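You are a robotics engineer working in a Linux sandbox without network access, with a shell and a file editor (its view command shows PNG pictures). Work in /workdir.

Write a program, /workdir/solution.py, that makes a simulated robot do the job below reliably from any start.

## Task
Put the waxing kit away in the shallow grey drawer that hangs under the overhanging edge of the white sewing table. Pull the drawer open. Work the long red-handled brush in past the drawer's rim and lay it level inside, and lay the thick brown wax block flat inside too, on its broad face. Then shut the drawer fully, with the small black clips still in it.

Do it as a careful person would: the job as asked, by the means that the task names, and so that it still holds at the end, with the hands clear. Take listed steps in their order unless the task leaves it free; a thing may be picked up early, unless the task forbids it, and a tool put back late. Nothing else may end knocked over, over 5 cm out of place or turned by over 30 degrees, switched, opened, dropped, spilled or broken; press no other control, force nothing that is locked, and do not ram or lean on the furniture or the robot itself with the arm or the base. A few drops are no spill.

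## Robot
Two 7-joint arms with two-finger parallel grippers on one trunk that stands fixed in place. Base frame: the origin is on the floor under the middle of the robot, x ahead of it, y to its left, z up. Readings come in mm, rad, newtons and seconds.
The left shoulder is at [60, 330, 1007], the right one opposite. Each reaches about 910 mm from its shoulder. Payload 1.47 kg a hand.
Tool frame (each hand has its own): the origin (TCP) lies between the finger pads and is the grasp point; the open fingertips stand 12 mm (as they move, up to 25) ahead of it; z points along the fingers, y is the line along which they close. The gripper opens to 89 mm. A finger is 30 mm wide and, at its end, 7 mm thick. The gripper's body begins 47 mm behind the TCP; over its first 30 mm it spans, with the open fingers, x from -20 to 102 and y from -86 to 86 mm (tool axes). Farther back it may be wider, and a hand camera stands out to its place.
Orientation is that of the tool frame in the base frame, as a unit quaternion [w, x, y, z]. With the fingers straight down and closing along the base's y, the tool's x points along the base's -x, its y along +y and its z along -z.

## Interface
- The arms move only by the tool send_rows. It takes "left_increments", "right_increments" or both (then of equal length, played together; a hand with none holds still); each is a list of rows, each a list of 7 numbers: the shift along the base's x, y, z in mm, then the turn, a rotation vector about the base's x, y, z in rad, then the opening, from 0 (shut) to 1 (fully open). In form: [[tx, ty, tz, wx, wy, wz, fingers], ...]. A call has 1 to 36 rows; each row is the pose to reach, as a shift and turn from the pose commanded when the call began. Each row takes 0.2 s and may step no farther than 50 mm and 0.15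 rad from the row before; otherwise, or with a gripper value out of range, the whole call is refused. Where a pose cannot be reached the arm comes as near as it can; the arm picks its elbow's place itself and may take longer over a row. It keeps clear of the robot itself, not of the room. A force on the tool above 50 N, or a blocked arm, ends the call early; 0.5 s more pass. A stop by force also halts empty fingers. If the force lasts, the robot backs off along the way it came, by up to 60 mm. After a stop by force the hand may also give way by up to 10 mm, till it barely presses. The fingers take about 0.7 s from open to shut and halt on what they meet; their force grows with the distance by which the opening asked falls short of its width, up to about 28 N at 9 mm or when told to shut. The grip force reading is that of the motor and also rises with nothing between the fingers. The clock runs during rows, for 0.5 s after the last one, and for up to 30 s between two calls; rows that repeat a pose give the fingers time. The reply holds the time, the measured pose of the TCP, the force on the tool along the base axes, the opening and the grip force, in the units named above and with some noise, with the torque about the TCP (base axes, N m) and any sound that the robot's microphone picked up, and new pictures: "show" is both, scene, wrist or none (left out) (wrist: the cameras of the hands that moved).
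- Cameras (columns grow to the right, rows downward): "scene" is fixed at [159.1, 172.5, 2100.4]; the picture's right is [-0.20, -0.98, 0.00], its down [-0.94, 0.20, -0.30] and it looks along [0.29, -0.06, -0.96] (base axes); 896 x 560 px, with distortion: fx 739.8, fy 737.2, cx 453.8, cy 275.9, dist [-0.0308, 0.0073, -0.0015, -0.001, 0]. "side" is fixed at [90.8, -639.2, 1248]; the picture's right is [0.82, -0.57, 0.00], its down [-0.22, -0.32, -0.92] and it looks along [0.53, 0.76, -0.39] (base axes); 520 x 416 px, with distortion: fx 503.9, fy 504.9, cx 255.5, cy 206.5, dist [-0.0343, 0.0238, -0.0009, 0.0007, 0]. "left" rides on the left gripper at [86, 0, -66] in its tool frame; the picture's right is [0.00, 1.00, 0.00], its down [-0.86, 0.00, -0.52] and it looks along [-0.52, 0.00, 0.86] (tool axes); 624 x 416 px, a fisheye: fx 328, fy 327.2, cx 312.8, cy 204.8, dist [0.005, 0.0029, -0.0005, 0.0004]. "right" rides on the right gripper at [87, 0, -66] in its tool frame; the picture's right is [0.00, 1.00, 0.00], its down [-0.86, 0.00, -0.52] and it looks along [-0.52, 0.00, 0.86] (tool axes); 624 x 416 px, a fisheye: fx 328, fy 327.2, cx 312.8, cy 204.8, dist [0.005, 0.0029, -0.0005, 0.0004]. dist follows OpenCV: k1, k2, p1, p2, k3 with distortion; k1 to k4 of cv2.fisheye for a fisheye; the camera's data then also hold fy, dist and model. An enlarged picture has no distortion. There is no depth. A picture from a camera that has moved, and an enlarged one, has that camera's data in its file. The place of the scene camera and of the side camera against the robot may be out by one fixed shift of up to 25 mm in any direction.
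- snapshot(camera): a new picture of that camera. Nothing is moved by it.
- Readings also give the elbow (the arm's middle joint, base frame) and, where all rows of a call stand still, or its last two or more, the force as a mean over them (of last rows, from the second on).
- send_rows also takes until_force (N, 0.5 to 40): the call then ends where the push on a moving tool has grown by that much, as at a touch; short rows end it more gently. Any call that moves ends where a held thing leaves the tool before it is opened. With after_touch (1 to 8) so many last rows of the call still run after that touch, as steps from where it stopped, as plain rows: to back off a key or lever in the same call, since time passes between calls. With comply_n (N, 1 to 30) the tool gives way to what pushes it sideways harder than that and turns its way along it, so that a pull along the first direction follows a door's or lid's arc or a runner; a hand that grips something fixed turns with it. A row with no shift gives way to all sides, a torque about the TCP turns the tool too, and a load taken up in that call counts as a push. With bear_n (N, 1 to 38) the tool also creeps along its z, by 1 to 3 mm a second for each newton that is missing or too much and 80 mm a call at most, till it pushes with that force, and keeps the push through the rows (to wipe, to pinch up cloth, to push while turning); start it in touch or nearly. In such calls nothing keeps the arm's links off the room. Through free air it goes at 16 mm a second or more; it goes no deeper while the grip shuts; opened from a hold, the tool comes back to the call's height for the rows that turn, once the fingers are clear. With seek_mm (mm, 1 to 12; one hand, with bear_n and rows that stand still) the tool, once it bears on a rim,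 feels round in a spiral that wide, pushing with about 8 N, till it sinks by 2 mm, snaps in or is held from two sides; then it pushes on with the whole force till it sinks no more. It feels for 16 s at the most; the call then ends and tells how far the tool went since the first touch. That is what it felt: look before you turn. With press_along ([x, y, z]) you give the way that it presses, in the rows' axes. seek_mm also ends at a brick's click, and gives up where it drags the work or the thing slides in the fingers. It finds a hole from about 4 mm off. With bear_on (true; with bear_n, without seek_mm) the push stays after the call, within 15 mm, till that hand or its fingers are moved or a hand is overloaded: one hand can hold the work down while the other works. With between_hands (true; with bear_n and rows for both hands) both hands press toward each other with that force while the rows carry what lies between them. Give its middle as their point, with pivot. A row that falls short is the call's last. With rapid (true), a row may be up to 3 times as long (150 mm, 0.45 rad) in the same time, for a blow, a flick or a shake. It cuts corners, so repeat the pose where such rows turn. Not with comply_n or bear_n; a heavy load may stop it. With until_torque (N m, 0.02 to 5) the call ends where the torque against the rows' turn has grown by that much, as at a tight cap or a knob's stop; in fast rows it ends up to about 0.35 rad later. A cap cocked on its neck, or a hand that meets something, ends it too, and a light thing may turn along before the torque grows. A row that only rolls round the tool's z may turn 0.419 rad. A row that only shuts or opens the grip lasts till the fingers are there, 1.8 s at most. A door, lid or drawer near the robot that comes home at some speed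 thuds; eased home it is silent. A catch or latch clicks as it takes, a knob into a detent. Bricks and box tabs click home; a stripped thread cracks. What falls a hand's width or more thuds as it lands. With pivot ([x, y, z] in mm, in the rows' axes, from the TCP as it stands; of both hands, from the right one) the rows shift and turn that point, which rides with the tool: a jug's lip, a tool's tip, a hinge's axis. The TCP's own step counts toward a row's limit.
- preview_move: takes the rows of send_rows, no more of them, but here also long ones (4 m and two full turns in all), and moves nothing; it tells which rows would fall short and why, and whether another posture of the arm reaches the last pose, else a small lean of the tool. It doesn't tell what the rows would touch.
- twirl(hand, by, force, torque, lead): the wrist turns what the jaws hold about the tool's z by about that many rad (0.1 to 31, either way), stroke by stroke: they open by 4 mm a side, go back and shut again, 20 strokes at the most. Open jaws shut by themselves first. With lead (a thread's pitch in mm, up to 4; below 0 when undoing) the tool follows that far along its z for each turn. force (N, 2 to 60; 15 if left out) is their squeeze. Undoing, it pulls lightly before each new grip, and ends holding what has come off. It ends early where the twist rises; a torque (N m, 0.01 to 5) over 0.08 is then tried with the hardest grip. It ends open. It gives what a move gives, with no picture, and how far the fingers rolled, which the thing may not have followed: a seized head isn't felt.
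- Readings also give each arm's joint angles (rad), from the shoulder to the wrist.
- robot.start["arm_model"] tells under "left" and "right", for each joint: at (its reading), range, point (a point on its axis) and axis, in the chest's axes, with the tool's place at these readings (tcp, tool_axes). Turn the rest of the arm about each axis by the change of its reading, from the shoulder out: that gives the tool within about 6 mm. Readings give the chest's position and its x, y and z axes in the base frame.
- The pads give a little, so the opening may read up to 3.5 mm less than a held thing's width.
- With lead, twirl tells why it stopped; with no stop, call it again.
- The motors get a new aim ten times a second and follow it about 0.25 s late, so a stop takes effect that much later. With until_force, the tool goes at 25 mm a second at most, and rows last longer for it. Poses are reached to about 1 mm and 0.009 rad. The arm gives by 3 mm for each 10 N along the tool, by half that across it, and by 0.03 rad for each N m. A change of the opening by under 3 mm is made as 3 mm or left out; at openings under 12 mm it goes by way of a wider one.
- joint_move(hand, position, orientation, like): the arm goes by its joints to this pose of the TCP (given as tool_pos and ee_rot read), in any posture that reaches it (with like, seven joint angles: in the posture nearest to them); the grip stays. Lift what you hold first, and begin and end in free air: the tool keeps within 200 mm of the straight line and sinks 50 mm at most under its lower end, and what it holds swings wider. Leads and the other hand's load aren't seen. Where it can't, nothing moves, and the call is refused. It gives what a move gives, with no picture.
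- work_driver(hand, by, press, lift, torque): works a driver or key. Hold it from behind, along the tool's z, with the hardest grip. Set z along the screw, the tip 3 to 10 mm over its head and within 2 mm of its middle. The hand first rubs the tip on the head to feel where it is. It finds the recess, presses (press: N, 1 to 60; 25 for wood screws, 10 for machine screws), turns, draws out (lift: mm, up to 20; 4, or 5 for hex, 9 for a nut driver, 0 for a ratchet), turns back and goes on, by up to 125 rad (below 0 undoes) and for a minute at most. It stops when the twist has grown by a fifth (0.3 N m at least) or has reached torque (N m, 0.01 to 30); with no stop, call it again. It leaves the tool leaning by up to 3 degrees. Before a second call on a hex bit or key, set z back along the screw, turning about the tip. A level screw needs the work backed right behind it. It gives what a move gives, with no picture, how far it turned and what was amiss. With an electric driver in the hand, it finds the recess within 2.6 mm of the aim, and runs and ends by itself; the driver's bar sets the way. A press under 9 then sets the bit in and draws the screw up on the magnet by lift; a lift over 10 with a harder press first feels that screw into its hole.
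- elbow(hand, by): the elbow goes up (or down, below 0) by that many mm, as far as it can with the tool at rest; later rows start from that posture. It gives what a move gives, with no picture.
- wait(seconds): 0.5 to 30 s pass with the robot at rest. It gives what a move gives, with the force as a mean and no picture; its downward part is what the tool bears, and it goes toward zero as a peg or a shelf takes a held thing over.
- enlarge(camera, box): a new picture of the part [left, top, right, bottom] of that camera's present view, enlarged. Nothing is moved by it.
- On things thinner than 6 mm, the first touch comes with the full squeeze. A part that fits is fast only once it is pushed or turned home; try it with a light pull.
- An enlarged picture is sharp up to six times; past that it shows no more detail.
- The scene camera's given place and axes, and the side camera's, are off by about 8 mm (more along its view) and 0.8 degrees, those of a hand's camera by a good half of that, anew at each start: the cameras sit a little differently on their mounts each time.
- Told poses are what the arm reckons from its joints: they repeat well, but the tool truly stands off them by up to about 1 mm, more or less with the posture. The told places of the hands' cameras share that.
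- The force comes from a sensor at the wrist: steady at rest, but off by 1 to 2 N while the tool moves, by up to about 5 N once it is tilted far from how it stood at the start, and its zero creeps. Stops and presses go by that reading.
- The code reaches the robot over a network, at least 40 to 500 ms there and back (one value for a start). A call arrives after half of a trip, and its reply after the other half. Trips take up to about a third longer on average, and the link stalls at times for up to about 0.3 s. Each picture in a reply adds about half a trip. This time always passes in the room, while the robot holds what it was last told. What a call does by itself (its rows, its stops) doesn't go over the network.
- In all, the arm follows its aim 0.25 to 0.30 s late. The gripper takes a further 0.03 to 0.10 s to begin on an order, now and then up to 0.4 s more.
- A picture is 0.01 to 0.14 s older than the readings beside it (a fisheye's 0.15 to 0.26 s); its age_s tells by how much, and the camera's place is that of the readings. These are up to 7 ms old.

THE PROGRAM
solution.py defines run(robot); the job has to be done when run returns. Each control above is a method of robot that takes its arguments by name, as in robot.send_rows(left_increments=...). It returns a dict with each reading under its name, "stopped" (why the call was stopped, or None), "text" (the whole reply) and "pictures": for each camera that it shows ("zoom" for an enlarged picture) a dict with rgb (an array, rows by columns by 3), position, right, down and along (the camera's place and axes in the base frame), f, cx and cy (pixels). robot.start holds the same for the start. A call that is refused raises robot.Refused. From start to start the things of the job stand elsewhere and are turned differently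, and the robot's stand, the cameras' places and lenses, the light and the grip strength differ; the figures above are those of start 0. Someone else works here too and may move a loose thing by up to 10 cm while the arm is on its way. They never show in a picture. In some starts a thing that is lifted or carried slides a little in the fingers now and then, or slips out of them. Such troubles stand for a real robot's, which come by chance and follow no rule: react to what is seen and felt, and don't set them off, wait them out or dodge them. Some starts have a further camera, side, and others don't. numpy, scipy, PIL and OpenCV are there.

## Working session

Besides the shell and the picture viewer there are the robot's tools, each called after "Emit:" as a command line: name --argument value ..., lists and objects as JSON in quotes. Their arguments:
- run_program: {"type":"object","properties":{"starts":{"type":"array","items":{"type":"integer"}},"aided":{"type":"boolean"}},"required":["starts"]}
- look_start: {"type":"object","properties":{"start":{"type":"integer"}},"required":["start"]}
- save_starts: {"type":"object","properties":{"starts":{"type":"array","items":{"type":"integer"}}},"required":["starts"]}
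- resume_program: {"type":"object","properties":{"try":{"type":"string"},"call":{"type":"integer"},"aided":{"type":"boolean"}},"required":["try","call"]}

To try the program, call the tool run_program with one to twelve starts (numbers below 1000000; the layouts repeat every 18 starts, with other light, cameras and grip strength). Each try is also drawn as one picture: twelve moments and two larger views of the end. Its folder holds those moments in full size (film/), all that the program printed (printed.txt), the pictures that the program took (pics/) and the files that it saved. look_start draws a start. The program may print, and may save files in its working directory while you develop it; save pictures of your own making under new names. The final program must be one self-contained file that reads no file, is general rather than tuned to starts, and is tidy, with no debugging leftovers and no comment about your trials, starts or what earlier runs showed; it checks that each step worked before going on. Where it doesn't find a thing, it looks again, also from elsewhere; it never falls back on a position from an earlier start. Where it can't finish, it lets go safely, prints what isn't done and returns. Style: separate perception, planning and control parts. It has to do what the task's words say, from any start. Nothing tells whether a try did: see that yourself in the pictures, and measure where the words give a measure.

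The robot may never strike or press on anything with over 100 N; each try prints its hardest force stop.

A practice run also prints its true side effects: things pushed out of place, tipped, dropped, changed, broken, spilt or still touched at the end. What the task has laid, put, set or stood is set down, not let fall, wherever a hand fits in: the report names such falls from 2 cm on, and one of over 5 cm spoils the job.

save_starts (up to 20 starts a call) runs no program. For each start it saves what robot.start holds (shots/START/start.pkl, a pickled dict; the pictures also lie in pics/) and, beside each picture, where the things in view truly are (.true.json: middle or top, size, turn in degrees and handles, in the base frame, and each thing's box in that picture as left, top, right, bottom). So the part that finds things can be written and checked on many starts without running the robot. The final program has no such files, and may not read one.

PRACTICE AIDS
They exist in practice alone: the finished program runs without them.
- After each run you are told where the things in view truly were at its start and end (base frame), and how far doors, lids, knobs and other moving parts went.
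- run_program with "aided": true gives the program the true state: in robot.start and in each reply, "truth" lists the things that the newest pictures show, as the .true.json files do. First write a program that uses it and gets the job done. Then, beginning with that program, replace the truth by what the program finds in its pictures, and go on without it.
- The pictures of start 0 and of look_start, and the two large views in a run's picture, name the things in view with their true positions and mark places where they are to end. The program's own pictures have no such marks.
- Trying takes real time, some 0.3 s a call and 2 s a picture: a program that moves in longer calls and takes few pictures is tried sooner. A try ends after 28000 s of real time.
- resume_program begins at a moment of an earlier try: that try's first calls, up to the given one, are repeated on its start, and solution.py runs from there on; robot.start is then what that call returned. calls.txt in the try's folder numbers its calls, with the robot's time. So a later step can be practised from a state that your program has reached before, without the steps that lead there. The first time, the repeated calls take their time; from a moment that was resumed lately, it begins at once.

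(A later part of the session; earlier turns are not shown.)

View /workdir/pics/m0.png

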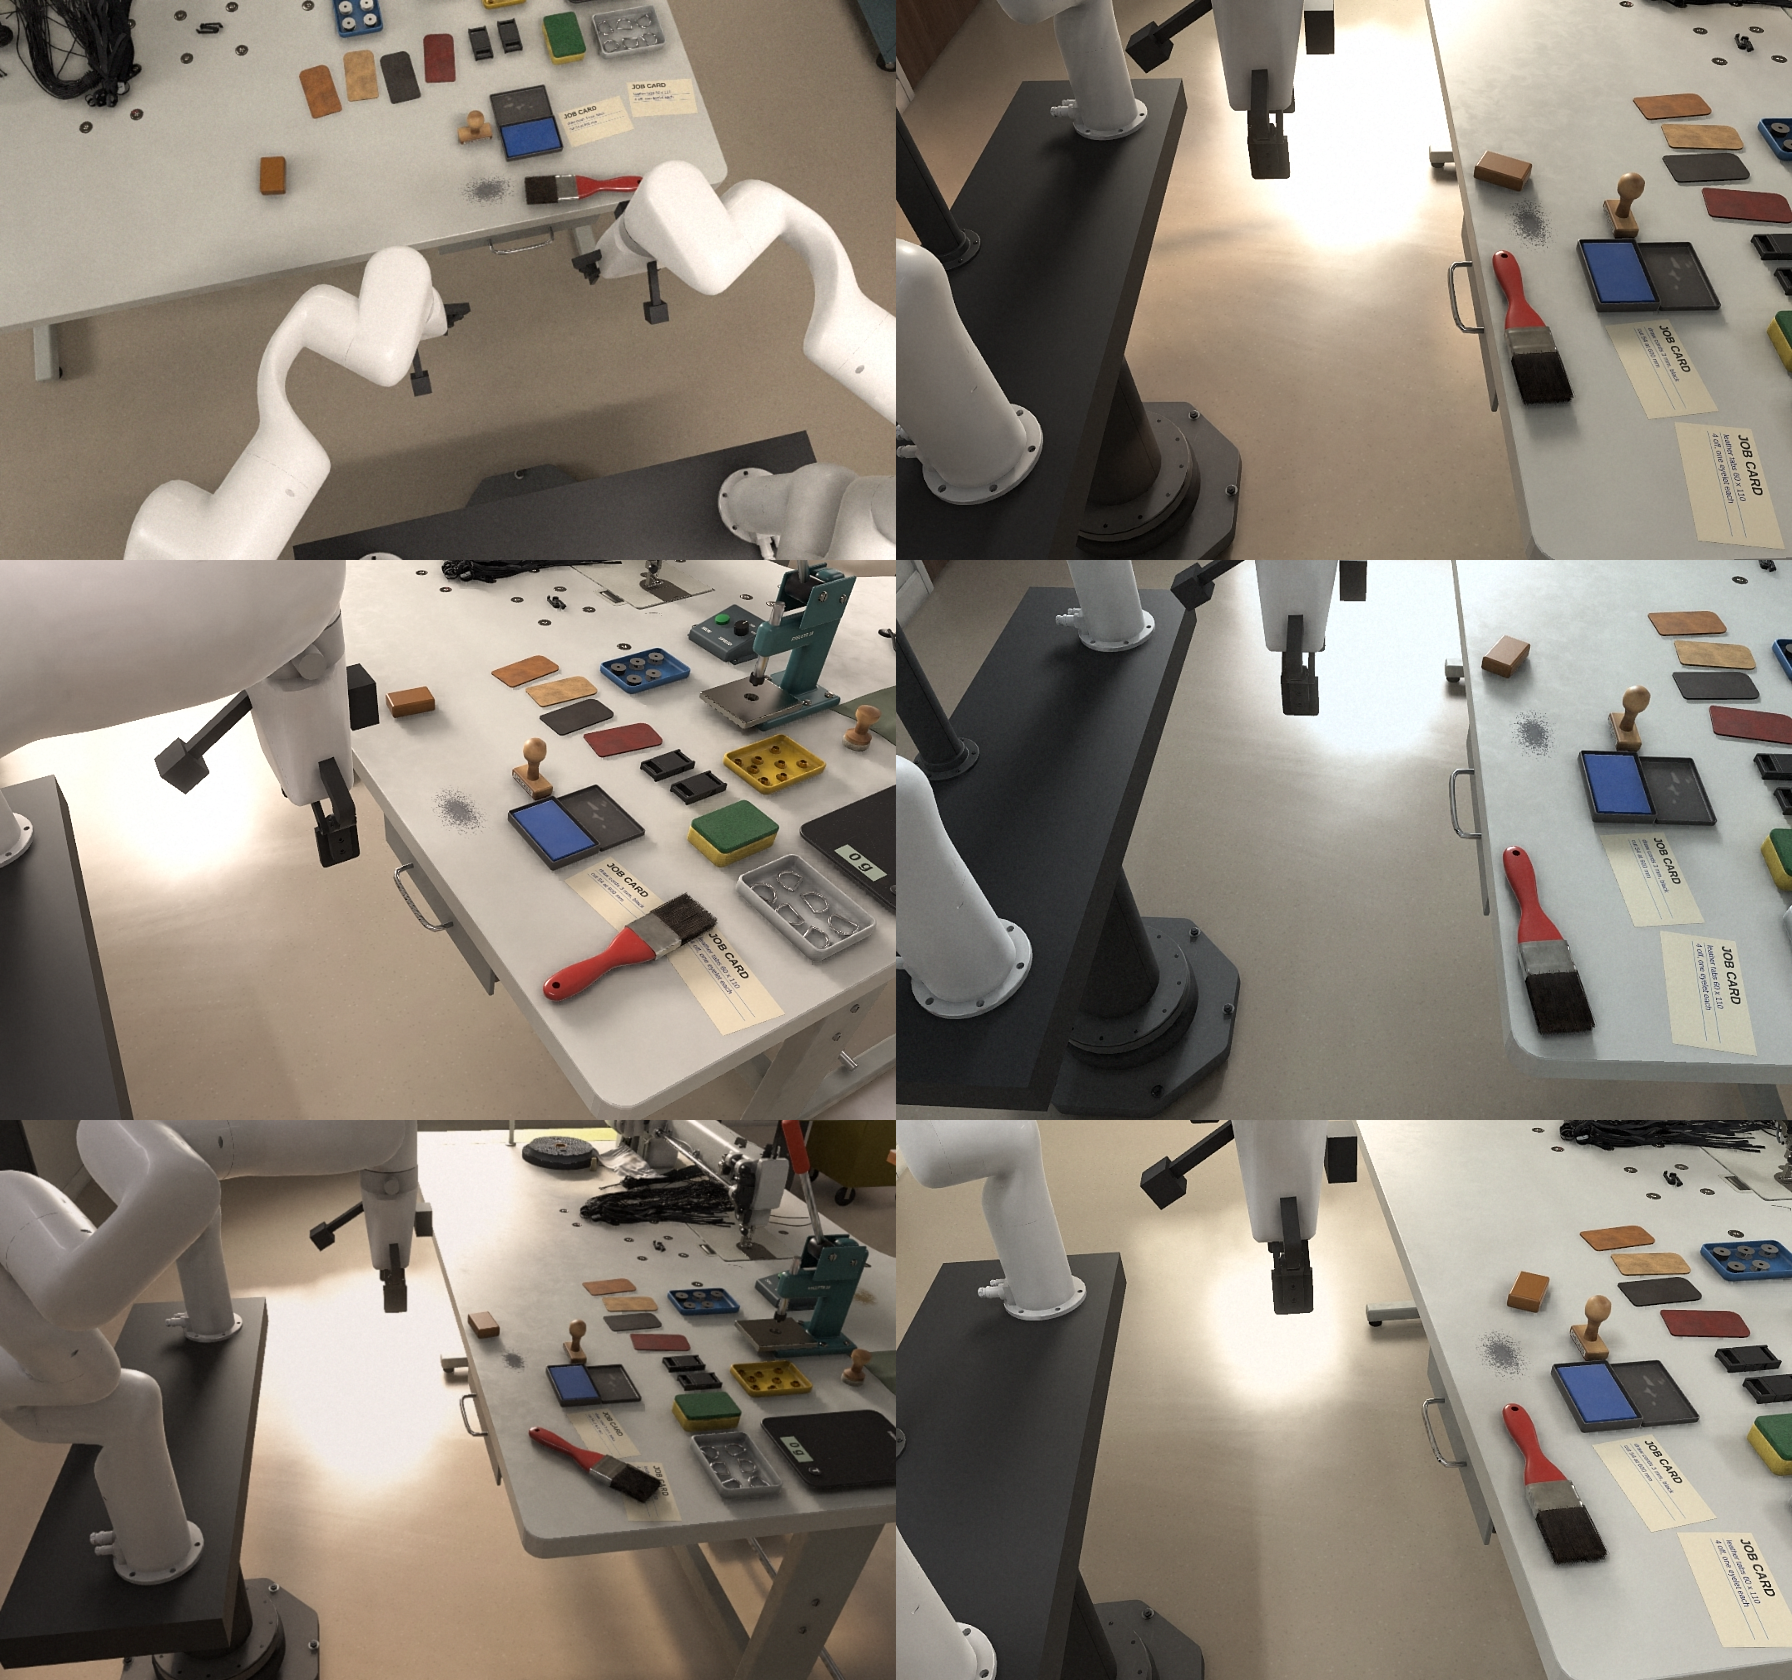

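View /workdir/pics/m1.png

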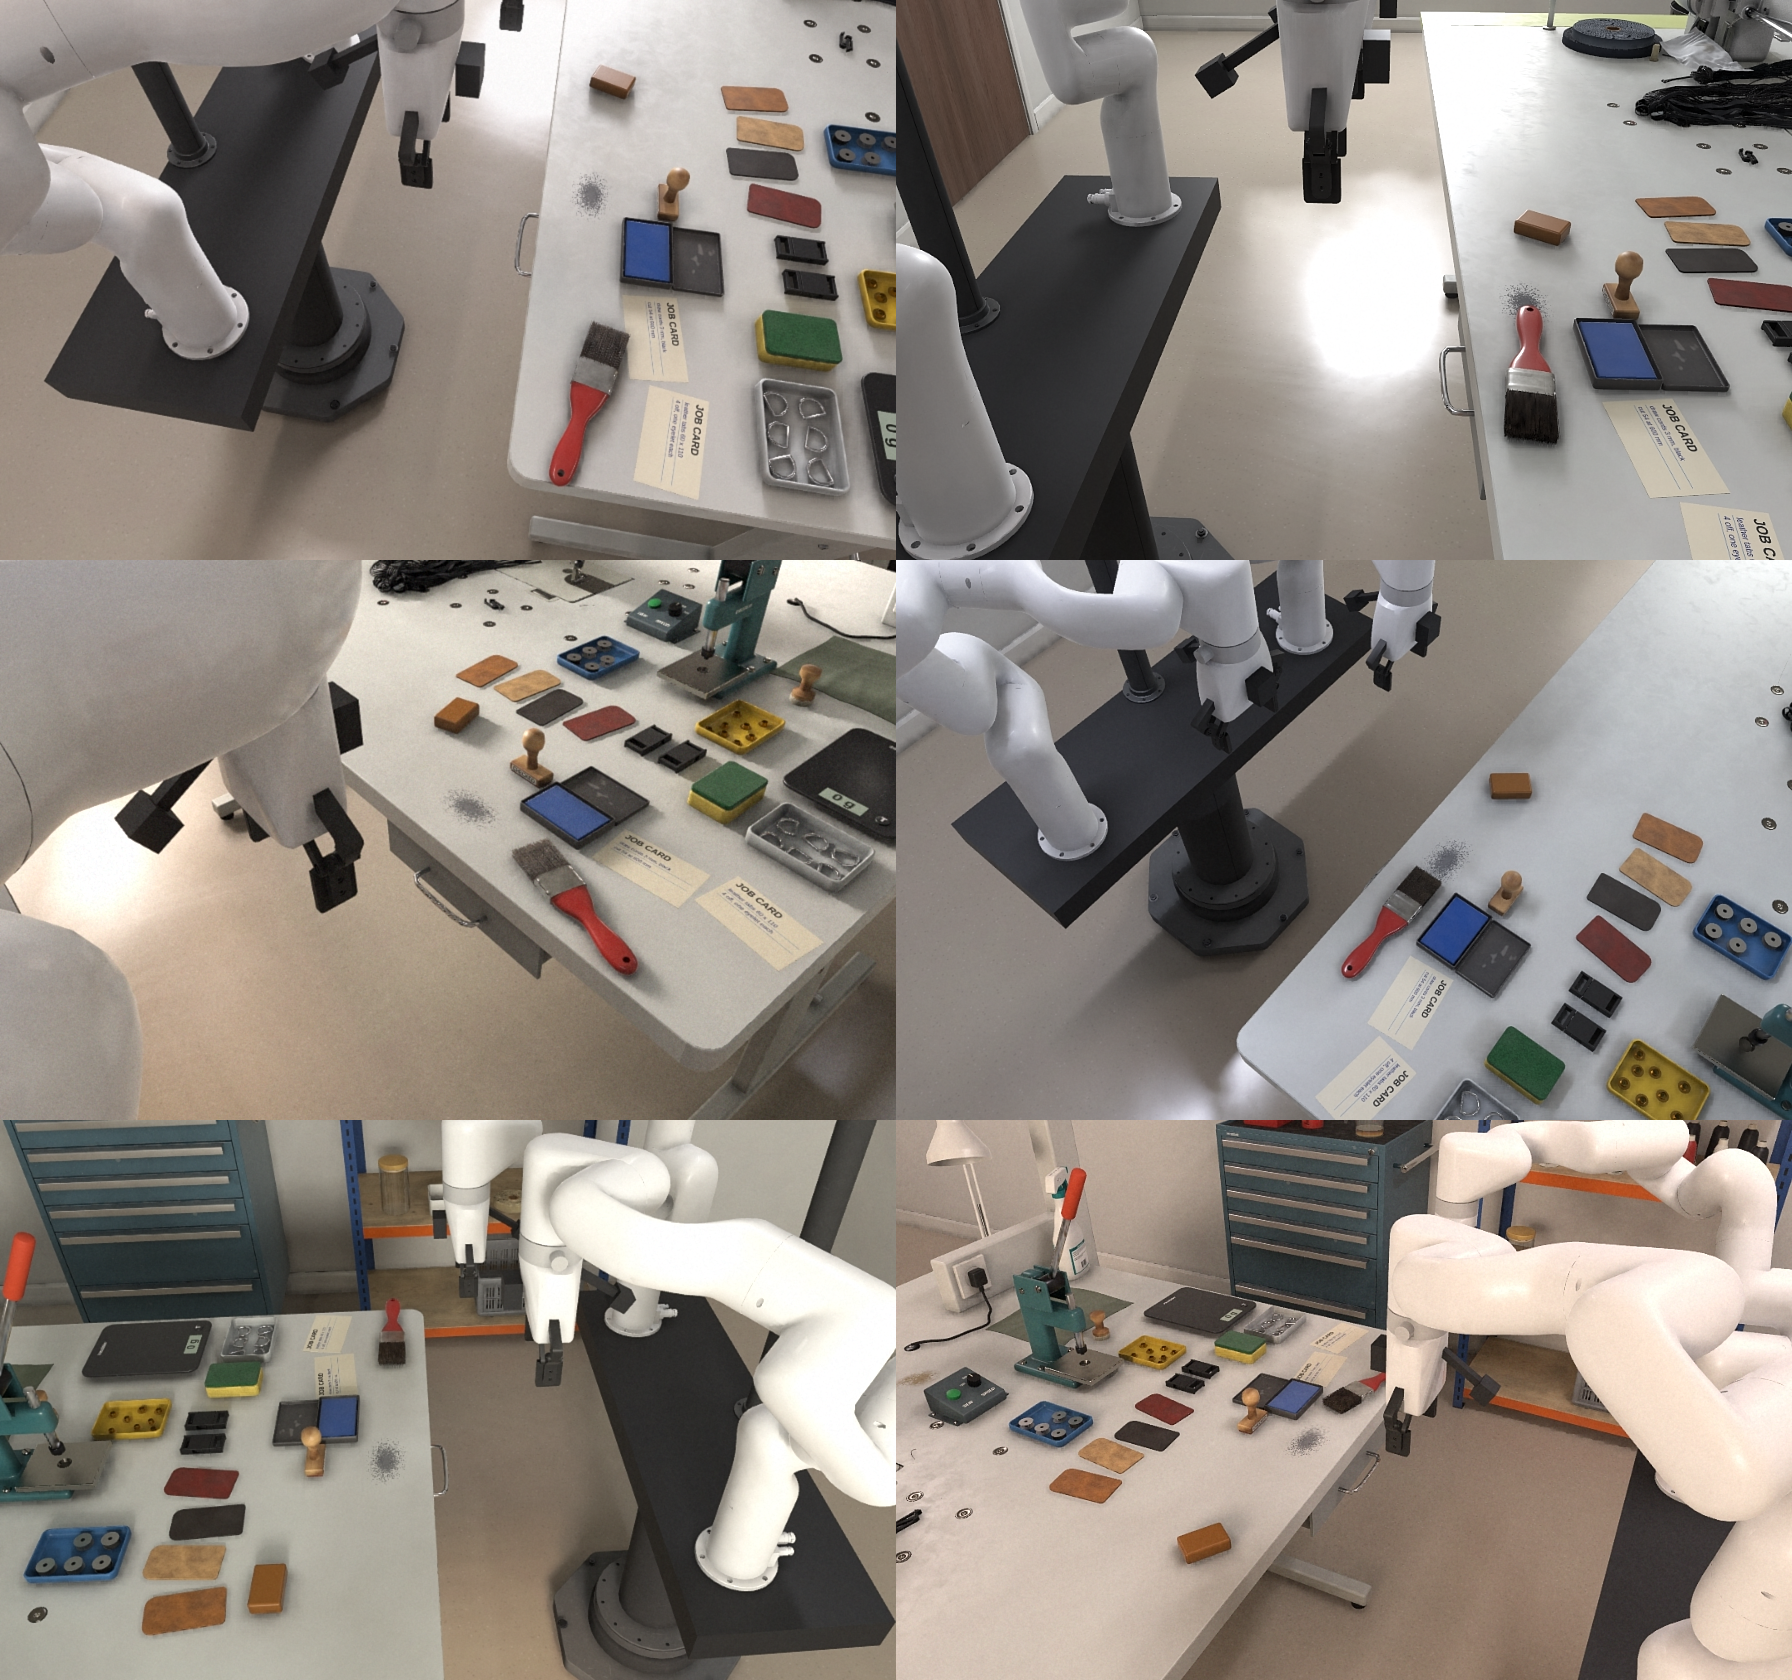

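View /workdir/pics/m2.png

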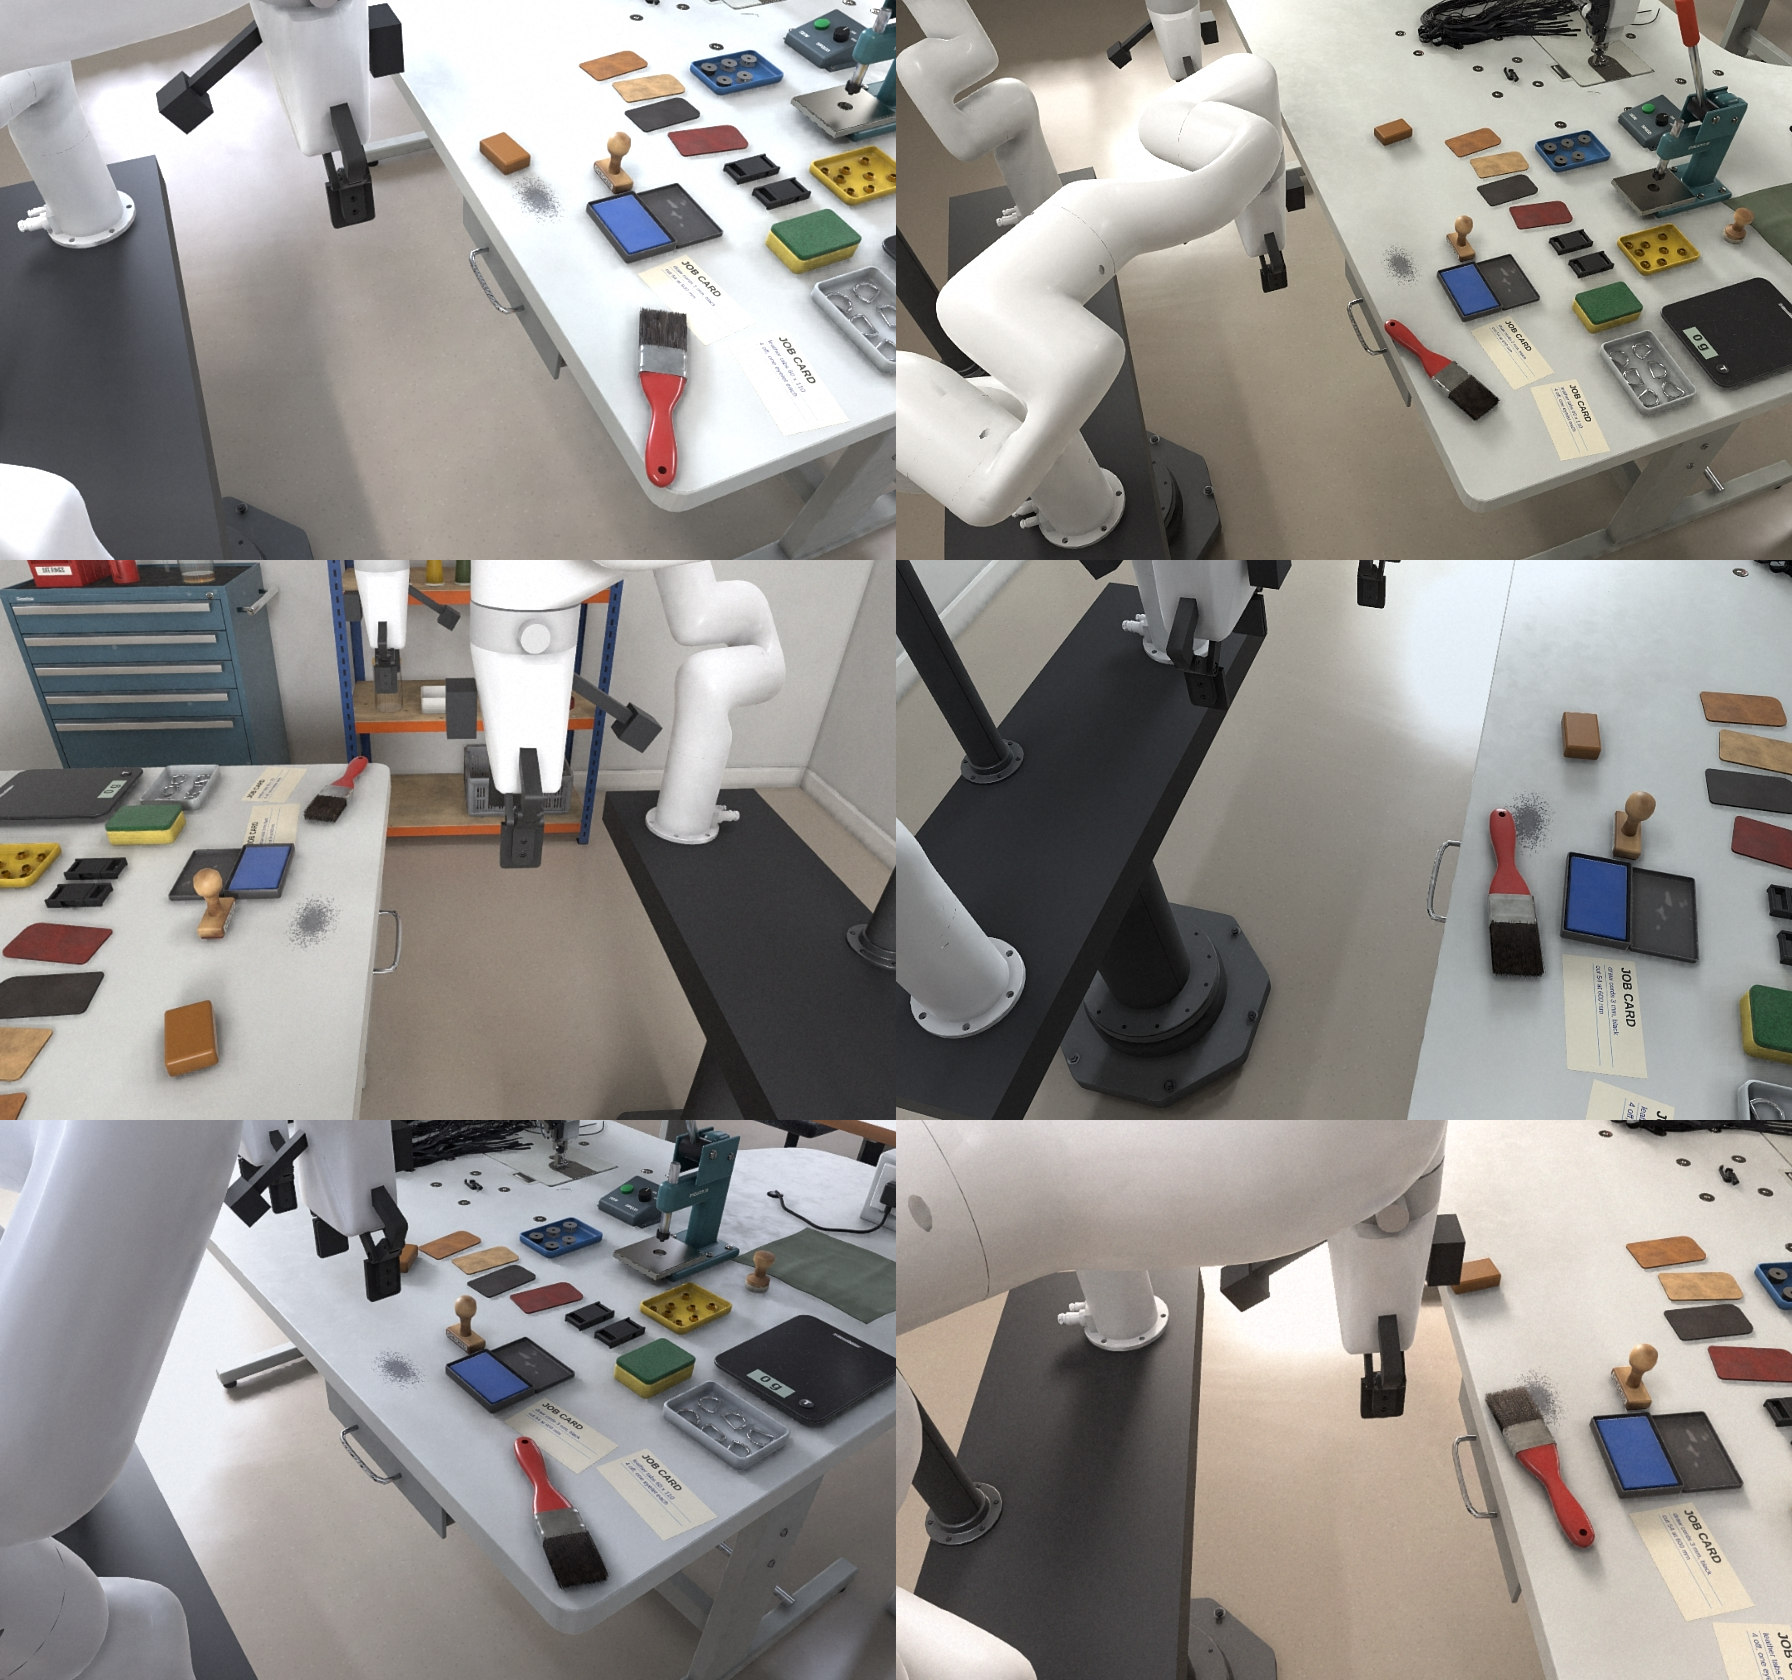

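```bash
mkdir -p /workdir/dev; cd /workdir; cat > dev/base.py <<'E'
import numpy as np, cv2
from scipy.spatial.transform import Rotation as Rot, Slerp

def quat_to_mat(q): return Rot.from_quat([q[1],q[2],q[3],q[0]]).as_matrix()
def mat_to_quat(R):
    x,y,z,w=Rot.from_matrix(R).as_quat(); return [float(w),float(x),float(y),float(z)]
def frame(z,x):
    z=np.array(z,float); z/=np.linalg.norm(z); x=np.array(x,float); x-=z*(x@z); x/=np.linalg.norm(x)
    return np.column_stack([x,np.cross(z,x),z])
def down(yaw=0.):
    return frame([0,0,-1],[-np.cos(yaw),-np.sin(yaw),0])
class Hand:
    def __init__(s,robot,name):
        s.robot=robot; s.name=name; s.r=robot.start; s.grip=min(1,s.r[name+'_gripper_width']/88.8)
    @property
    def p(s): return np.array(s.r[s.name+'_tool_pos'],float)
    @property
    def R(s): return quat_to_mat(s.r[s.name+'_ee_rot'])
    def log(s,tag):
        r=s.r;n=s.name
        print(tag,n,'t',r['time_s'],r[n+'_tool_pos'],'F',r[n+'_force'],'T',r[n+'_ft_torque'],'w',r[n+'_gripper_width'],r[n+'_finger_force'],'q',r[n+'_joint angles'],'stop',r['stopped'],[ (k,v) for k,v in r.items() if 'sound' in k or 'hear' in k])
    def move(s,p=None,R=None,grip=None,step=40,turn=.13,hold=0,**kw):
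        p0,R0=s.p,s.R
        d=np.zeros(3) if p is None else np.array(p,float)-p0
        w=np.zeros(3) if R is None else Rot.from_matrix(R@R0.T).as_rotvec()
        if grip is not None: s.grip=grip
        n=int(max(1,np.ceil(np.linalg.norm(d)/step),np.ceil(np.linalg.norm(w)/turn)))
        n=min(n,36-hold)
        rows=[[*map(float,d*k/n),*map(float,w*k/n),s.grip] for k in range(1,n+1)]
        rows+=[rows[-1]]*hold
        s.r=s.robot.send_rows(**{s.name+'_increments':rows},**kw); s.log('move')
        return s.r
    def jump(s,p,R,like=None):
        kw={} if like is None else {'like':like}
        s.r=s.robot.joint_move(hand=s.name,position=[float(v) for v in p],orientation=mat_to_quat(R),**kw); s.log('jump')
E
cat dev/base.py > solution.py; cat >> solution.py <<'E'
def run(robot):
    T={t['name']:t for t in robot.start['truth']}
    h=np.array(T['sewing table drawer']['handles'][0])
    L,Rr=Hand(robot,'left'),Hand(robot,'right')
    Rr.move([h[0]-60,h[1],900],down())
    r=robot.snapshot(camera='right'); print(r.keys()); print(r['text'])
    r=robot.enlarge(camera='right',box=[156,100,468,308]); print({k:(v if k!='rgb' else v.shape) for k,v in r['pictures']['zoom'].items()})
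    a=np.radians(30); z=np.array([np.cos(a),0,-np.sin(a)])
    for sx in (1,-1):
        G=frame(z,[0,sx,0])
        d=h-70*z-Rr.p; w=Rot.from_matrix(G@Rr.R.T).as_rotvec()
        r=robot.preview_move(right_increments=[[*map(float,d),*map(float,w),0.5]]); print(sx,r)
    G=frame(z,[0,-1,0])
    Rr.move([h[0]-130,h[1],900],grip=.45)
    Rr.jump(h-100*z+[0,0,30],G)
    Rr.move(h-70*z,G,show='both')
    Rr.move(h,G,until_force=8,show='both')
    robot.snapshot(camera='side')
    Rr.move(grip=0)
    print(Rr.r['text'])
    for k in range(5):
        Rr.move(Rr.p+[-50,0,0],step=10,until_force=25)
        print(Rr.r['text'])
    robot.snapshot(camera='side')
    r=robot.snapshot(camera='scene'); print(r.get('truth'))
    Rr.move(grip=.45)
    Rr.move(Rr.p-50*z)
    Rr.move(Rr.p+[0,-150,200])
    Rr.jump([380,-380,1050],down())
    L.move([h[0]-100,h[1],1000],down()); r=robot.snapshot(camera='left'); print(r.get('truth'))
    L.move([h[0]-100,h[1],900],down()); r=robot.snapshot(camera='left')
    b=np.radians(31)
    L.move([h[0]-60,h[1],900],frame([-np.sin(b),0,-np.cos(b)],[-1,0,0])); r=robot.snapshot(camera='left')
    r=robot.enlarge(camera='left',box=[100,0,524,300])
    robot.snapshot(camera='side')
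    r=robot.snapshot(camera='scene'); print(r.get('truth'))
    robot.enlarge(camera='side',box=[120,220,420,416])
E
```

```text
(no output)
```

Emit:
run_program --starts '[0]' --aided true

```text
start 0: the program ran to its end; ended at 57 s after 32 calls; force stops 0; side effects: none; picture: runs/002_start0/film.png
truly, at the start (base frame, mm): sewing table drawer middle [760.0, -50.0, 727.0], slid to 0.0 (shut 0.0, open 240.0); paint brush middle [671.0, -173.0, 828.0], turned 82.0 degrees; leather wax block middle [813.0, 384.0, 831.0], turned 171.0 degrees; ink pad middle [825.0, -100.0, 828.0], turned -90.0 degrees; draw cord job card middle [802.0, -233.0, 820.0], turned -84.0 degrees
truly, at the end (base frame, mm): sewing table drawer middle [520.0, -50.0, 727.0], slid to 240.0 (shut 0.0, open 240.0); paint brush middle [671.0, -173.0, 828.0], turned 82.0 degrees; sewing table drawer floor top [525.0, -50.0, 711.0], turned -90.0 degrees; leather wax block middle [813.0, 384.0, 831.0], turned 171.0 degrees; ladder lock middle [515.0, -30.0, 715.0], turned -100.0 degrees; ladder lock middle [515.0, -72.0, 715.0], turned -83.0 degrees; ladder lock middle [515.0, -114.0, 715.0], turned -85.0 degrees; ladder lock middle [515.0, -156.0, 715.0], turned -91.0 degrees; ink pad middle [825.0, -100.0, 828.0], turned -90.0 degrees; rubber stamp middle [820.0, 0.0, 859.0], turned -90.0 degrees; draw cord job card middle [802.0, -233.0, 820.0], turned -84.0 degrees; leather tab job card middle [825.0, -372.0, 820.0], turned -98.0 degrees
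truly, parts that move: sewing table drawer slides from 0 (shut) to 240 (open) mm: 0 at the start, 0 to 240 on the way, 240 at the end
 pad', 'centre': [825.0, -100.0, 828.0], 'size': [110.0, 144.0, 16.0], 'yaw': -90.0, 'tilt': 0, 'foot_top_z': [820.0, 836.0]}, {'name': 'rubber stamp', 'centre': [820.0, 0.0, 859.0], 'size': [62.0, 32.0, 78.0], 'yaw': -90.0, 'tilt': 0, 'foot_top_z': [820.0, 898.0]}, {'name': 'draw cord job card', 'centre': [802.0, -233.0, 820.0], 'size': [127.0, 76.0, 0.0], 'yaw': -84.0, 'tilt': 0, 'foot_top_z': [820.0, 820.0]}]
move left t 50.8 [504.9, -50.8, 900.1] F [0.3, 0.1, -0.3] T [-0.03, 0.04, -0.01] w 88.8 0.0 q [1.351, 0.592, -0.815, 1.623, 0.464, 1.133, -2.728] stop None []
move left t 53.5 [539.6, -49.0, 899.6] F [-0.4, 1.1, -0.6] T [-0.13, -0.04, 0.05] w 88.8 0.1 q [0.702, 1.124, -0.518, 0.541, 0.679, 1.953, -2.653] stop None []
[{'name': 'sewing table drawer', 'centre': [520.0, -50.0, 727.0], 'handles': [[365.0, -50.0, 740.0]], 'moves': 'slides', 'axis': [-1.0, 0.0, 0.0], 'now': 240.0, 'shut_open': [0.0, 240.0]}, {'name': 'paint brush', 'centre': [671.0, -173.0, 828.0], 'size': [220.0, 51.0, 17.0], 'yaw': 82.0, 'tilt': 0, 'foot_top_z': [820.0, 837.0], 'handles': [[662.0, -237.0, 828.0]]}, {'name': 'sewing table drawer floor', 'top': [525.0, -50.0, 711.0], 'size': [280.0, 220.0], 'yaw': -90.0}, {'name': 'leather wax block', 'centre': [813.0, 384.0, 831.0], 'size': [70.0, 45.0, 22.0], 'yaw': 171.0, 'tilt': 0, 'foot_top_z': [820.0, 842.0]}, {'name': 'ladder lock', 'centre': [515.0, -30.0, 715.0], 'size': [32.0, 40.0, 7.0], 'yaw': -100.0, 'tilt': 0, 'foot_top_z': [712.0, 719.0]}, {'name': 'ladder lock', 'centre': [515.0, -72.0, 715.0], 'size': [32.0, 40.0, 7.0], 'yaw': -83.0, 'tilt': 0, 'foot_top_z': [712.0, 719.0]}, {'name': 'ladder lock', 'centre':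 [515.0, -114.0, 715.0], 'size': [32.0, 40.0, 7.0], 'yaw': -85.0, 'tilt': 0, 'foot_top_z': [712.0, 719.0]}, {'name': 'ladder lock', 'centre': [515.0, -156.0, 715.0], 'size': [32.0, 40.0, 7.0], 'yaw': -91.0, 'tilt': 0, 'foot_top_z': [712.0, 719.0]}, {'name': 'ink pad', 'centre': [825.0, -100.0, 828.0], 'size': [110.0, 144.0, 16.0], 'yaw': -90.0, 'tilt': 0, 'foot_top_z': [820.0, 836.0]}, {'name': 'rubber stamp', 'centre': [820.0, 0.0, 859.0], 'size': [62.0, 32.0, 78.0], 'yaw': -90.0, 'tilt': 0, 'foot_top_z': [820.0, 898.0]}, {'name': 'draw cord job card', 'centre': [802.0, -233.0, 820.0], 'size': [127.0, 76.0, 0.0], 'yaw': -84.0, 'tilt': 0, 'foot_top_z': [820.0, 820.0]}, {'name': 'leather tab job card', 'centre': [825.0, -372.0, 820.0], 'size': [127.0, 76.0, 0.0], 'yaw': -98.0, 'tilt': 0, 'foot_top_z': [820.0, 820.0]}]
```

```bash
cd /workdir/runs/002_start0; ls . pics film; cut -c1-260 printed.txt | grep -v '^left_\|^chest\|^right_' | head -70; cat calls.txt | head -8
```

```text
.:
calls.txt
film
film.png
pics
printed.txt
solution.py

film:
00_0s.png
01_7s.png
02_12s.png
03_16s.png
04_22s.png
05_28s.png
06_35s.png
07_42s.png
08_48s.png
09_54s.png
10_56s.png
11_57s.png

pics:
000_left.json
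000_left.png
000_right.json
000_right.png
000_scene.json
000_scene.png
000_side.json
000_side.png
002_right.json
002_right.png
003_zoom.json
003_zoom.png
009_right.json
009_right.png
009_scene.json
009_scene.png
010_right.json
010_right.png
010_scene.json
010_scene.png
011_side.json
011_side.png
021_side.json
021_side.png
022_scene.json
022_scene.png
030_left.json
030_left.png
032_left.json
032_left.png
035_left.json
035_left.png
036_zoom.json
036_zoom.png
037_side.json
037_side.png
038_scene.json
038_scene.png
039_zoom.json
039_zoom.png
move right t 2.2 [544.9, -50.2, 899.5] F [-0.3, 0.1, 0.0] T [-0.02, -0.04, 0.0] w 88.8 0.1 q [0.899, 0.394, -0.431, 1.765, 0.187, 1.026, -2.744] stop None []
dict_keys(['stopped', 'text', 'taken', 'truth', 'pictures'])
taken
{'position': array([457.6, -50.2, 965.1]), 'right': array([-0.0022,  1.    , -0.0011]), 'down': array([0.8557, 0.0025, 0.5174]), 'along': array([ 5.175e-01,  2.000e-04, -8.558e-01]), 'f': 583.9, 'cx': 313.6, 'cy': 313.5, 'age_s': 0.176, 'rgb': (624, 624, 3)}
1 {'stopped': None, 'text': 'every row is in reach', 'every row is in reach': '', 'truth': [{'name': 'sewing table drawer', 'centre': [760.0, -50.0, 727.0], 'handles': [[605.0, -50.0, 740.0]], 'moves': 'slides', 'axis': [-1.0, 0.0, 0.0], 'now': 0.0, 'shut_open
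-1 {'stopped': None, 'text': 'every row is in reach', 'every row is in reach': '', 'truth': [{'name': 'sewing table drawer', 'centre': [760.0, -50.0, 727.0], 'handles': [[605.0, -50.0, 740.0]], 'moves': 'slides', 'axis': [-1.0, 0.0, 0.0], 'now': 0.0, 'shut_ope
move right t 6.6 [474.7, -50.1, 900.0] F [-0.2, 0.1, 0.0] T [0.0, -0.03, 0.0] w 40.3 0.1 q [0.986, 0.188, -0.412, 2.028, 0.094, 0.942, -2.616] stop None []
jump right t 10.3 [518.2, -50.2, 819.5] F [-0.1, 0.0, 0.2] T [0.01, 0.03, 0.0] w 40.3 0.0 q [1.04, 0.342, -0.328, 2.321, -2.093, 0.646, -1.993] stop None []
move right t 11.7 [544.8, -49.8, 775.7] F [-0.2, 0.1, 0.2] T [0.0, 0.02, 0.0] w 40.3 0.1 q [0.983, 0.518, -0.307, 2.208, -2.201, 0.641, -1.859] stop None []
move right t 16.0 [604.0, -49.9, 739.5] F [-1.4, 0.3, 0.5] T [-0.01, -0.03, -0.02] w 40.3 0.1 q [0.88, 0.721, -0.297, 1.981, -2.262, 0.581, -1.817] stop None []
move right t 19.0 [605.3, -51.3, 739.3] F [-0.7, -2.0, 0.1] T [0.18, 0.01, -0.29] w 7.7 28.2 q [0.876, 0.723, -0.295, 1.979, -2.265, 0.581, -1.808] stop None []
time_s: 19.0
right joints allow a turn about the tool's z of: [6.109, -2.793]
move right t 22.1 [557.7, -50.7, 739.4] F [5.6, -1.1, 0.2] T [0.28, -0.03, -0.12] w 7.7 28.0 q [0.946, 0.644, -0.279, 2.131, -2.238, 0.667, -1.778] stop None []
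time_s: 22.1
right joints allow a turn about the tool's z of: [6.109, -2.793]
move right t 25.1 [508.2, -51.2, 739.5] F [5.6, -1.5, 0.1] T [0.3, -0.02, -0.11] w 7.7 28.2 q [1.016, 0.572, -0.251, 2.272, -2.189, 0.75, -1.758] stop None []
time_s: 25.1
right joints allow a turn about the tool's z of: [5.061, -2.967]
move right t 28.1 [458.9, -51.2, 739.2] F [5.3, -1.1, 0.1] T [0.19, -0.02, -0.24] w 7.7 27.7 q [1.086, 0.51, -0.211, 2.393, -2.117, 0.827, -1.74] stop None []
time_s: 28.1
right joints allow a turn about the tool's z of: [4.887, -2.269]
move right t 31.1 [408.1, -51.2, 739.5] F [5.8, -0.9, 0.2] T [0.21, -0.02, -0.21] w 7.7 28.0 q [1.157, 0.456, -0.154, 2.498, -2.019, 0.902, -1.726] stop None []
time_s: 31.1
right joints allow a turn about the tool's z of: [4.887, -1.396]
move right t 34.1 [365.1, -51.2, 739.6] F [17.9, 0.2, 0.1] T [0.23, 0.04, -0.01] w 7.7 28.1 q [1.222, 0.422, -0.093, 2.567, -1.915, 0.963, -1.71] stop None []
time_s: 34.1
right joints allow a turn about the tool's z of: [4.712, -1.396]
[{'name': 'sewing table drawer', 'centre': [520.0, -50.0, 727.0], 'handles': [[365.0, -50.0, 740.0]], 'moves': 'slides', 'axis': [-1.0, 0.0, 0.0], 'now': 240.0, 'shut_open': [0.0, 240.0]}, {'name': 'paint brush', 'centre': [671.0, -173.0, 828.0], 'size': [220.
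move right t 38.1 [364.6, -50.9, 739.6] F [-1.6, 0.8, -0.3] T [-0.01, 0.04, 0.04] w 40.0 0.1 q [1.22, 0.422, -0.089, 2.567, -1.916, 0.965, -1.709] stop None []
move right t 39.6 [311.5, -50.6, 764.4] F [-0.3, 0.3, 0.1] T [-0.02, 0.0, -0.03] w 40.3 0.1 q [1.297, 0.283, -0.002, 2.667, -1.731, 1.004, -1.789] stop None []
move right t 42.0 [311.7, -163.9, 918.4] F [-0.2, 0.3, 0.2] T [-0.01, 0.01, -0.03] w 40.3 0.1 q [1.513, -1.009, -0.426, 3.166, -1.574, 1.257, -2.642] stop None []
jump right t 44.4 [380.1, -380.3, 1049.9] F [-0.1, 0.1, 0.0] T [-0.01, -0.01, -0.01] w 40.3 0.1 q [1.674, -1.48, -0.757, 2.166, -0.958, 2.147, -2.217] stop None []
move left t 47.6 [505.3, -49.8, 1000.5] F [0.1, 0.2, -0.1] T [-0.03, 0.02, -0.01] w 88.8 0.1 q [1.332, 0.513, -0.846, 1.429, 0.382, 1.368, -2.663] stop None []
[{'name': 'sewing table drawer', 'centre': [520.0, -50.0, 727.0], 'handles': [[365.0, -50.0, 740.0]], 'moves': 'slides', 'axis': [-1.0, 0.0, 0.0], 'now': 240.0, 'shut_open': [0.0, 240.0]}, {'name': 'paint brush', 'centre': [671.0, -173.0, 828.0], 'size': [220.
move left t 50.8 [504.9, -50.8, 900.1] F [0.3, 0.1, -0.3] T [-0.03, 0.04, -0.01] w 88.8 0.0 q [1.351, 0.592, -0.815, 1.623, 0.464, 1.133, -2.728] stop None []
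move left t 53.5 [539.6, -49.0, 899.6] F [-0.4, 1.1, -0.6] T [-0.13, -0.04, 0.05] w 88.8 0.1 q [0.702, 1.124, -0.518, 0.541, 0.679, 1.953, -2.653] stop None []
[{'name': 'sewing table drawer', 'centre': [520.0, -50.0, 727.0], 'handles': [[365.0, -50.0, 740.0]], 'moves': 'slides', 'axis': [-1.0, 0.0, 0.0], 'now': 240.0, 'shut_open': [0.0, 240.0]}, {'name': 'paint brush', 'centre': [671.0, -173.0, 828.0], 'size': [220.
1 2.2 s send_rows
2 2.7 s snapshot
3 3.4 s enlarge
4 4.1 s preview_move
5 4.6 s preview_move
6 6.6 s send_rows
7 10.3 s joint_move
8 11.7 s send_rows
```

View /workdir/runs/002_start0/film.png

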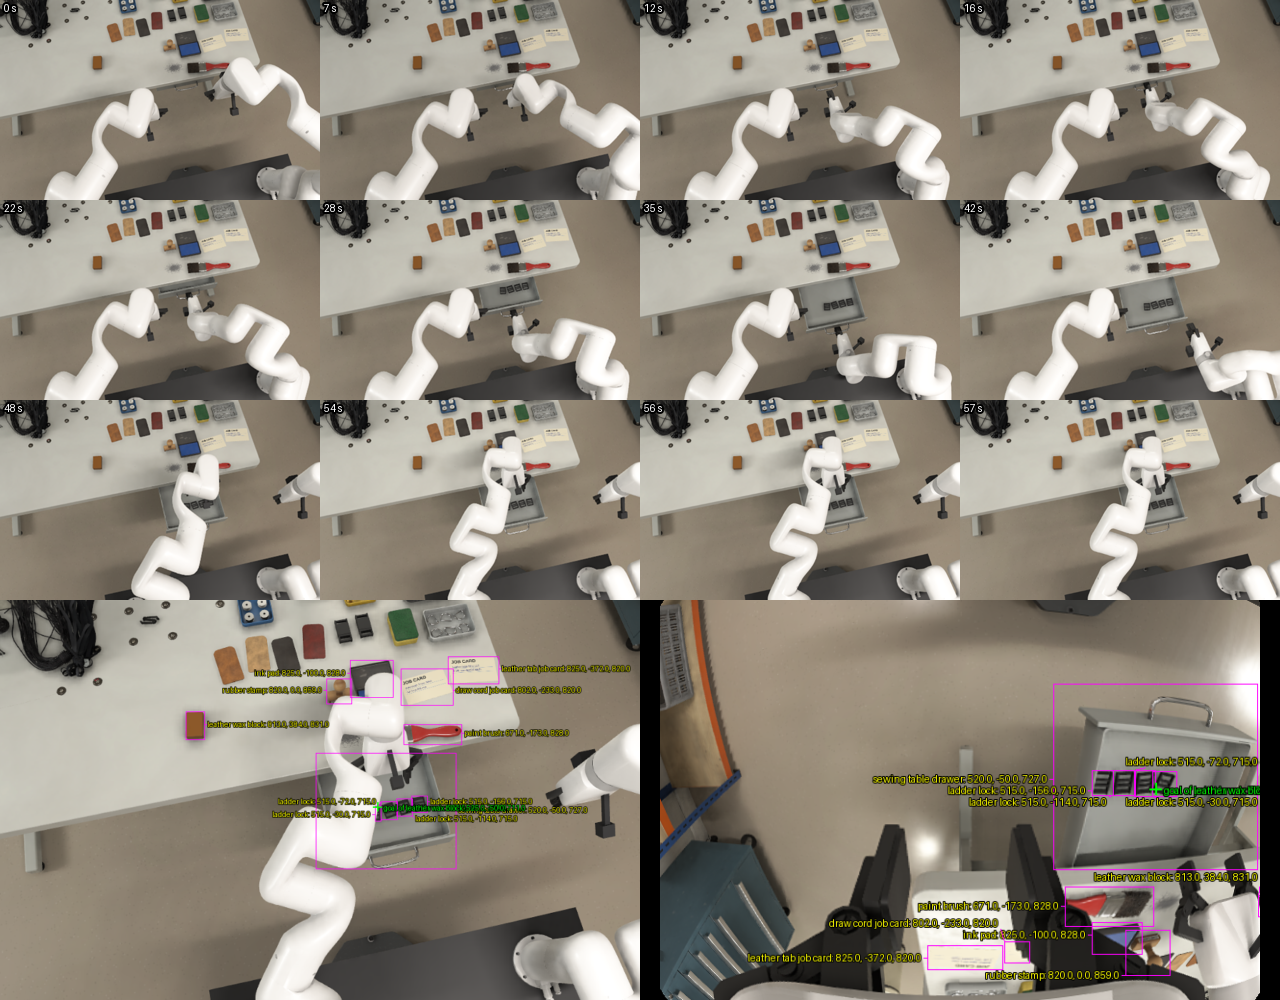

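```bash
cd /workdir; cat > dev/mont.py <<'E'
import sys,cv2,numpy as np
# usage: mont.py out cols height files...
out,cols,h=sys.argv[1],int(sys.argv[2]),int(sys.argv[3])
ims=[]
for f in sys.argv[4:]:
    a=cv2.imread(f); s=h/a.shape[0]; a=cv2.resize(a,None,fx=s,fy=s,interpolation=cv2.INTER_AREA if s<1 else cv2.INTER_CUBIC)
    cv2.putText(a,f[-34:],(3,12),0,.4,(0,255,255),1); ims.append(a)
w=max(a.shape[1] for a in ims)
ims=[cv2.copyMakeBorder(a[:h],0,h-a[:h].shape[0],0,w-a.shape[1],0) for a in ims]
while len(ims)%cols: ims.append(ims[0]*0)
cv2.imwrite(out,np.vstack([np.hstack(ims[i:i+cols]) for i in range(0,len(ims),cols)]))
E
cd runs/002_start0/pics; python3 /workdir/dev/mont.py /workdir/pics/a.png 3 416 002_right.png 003_zoom.png 009_right.png 010_right.png 011_side.png 021_side.png 030_left.png 032_left.png 039_zoom.png
```

```text
(no output)
```

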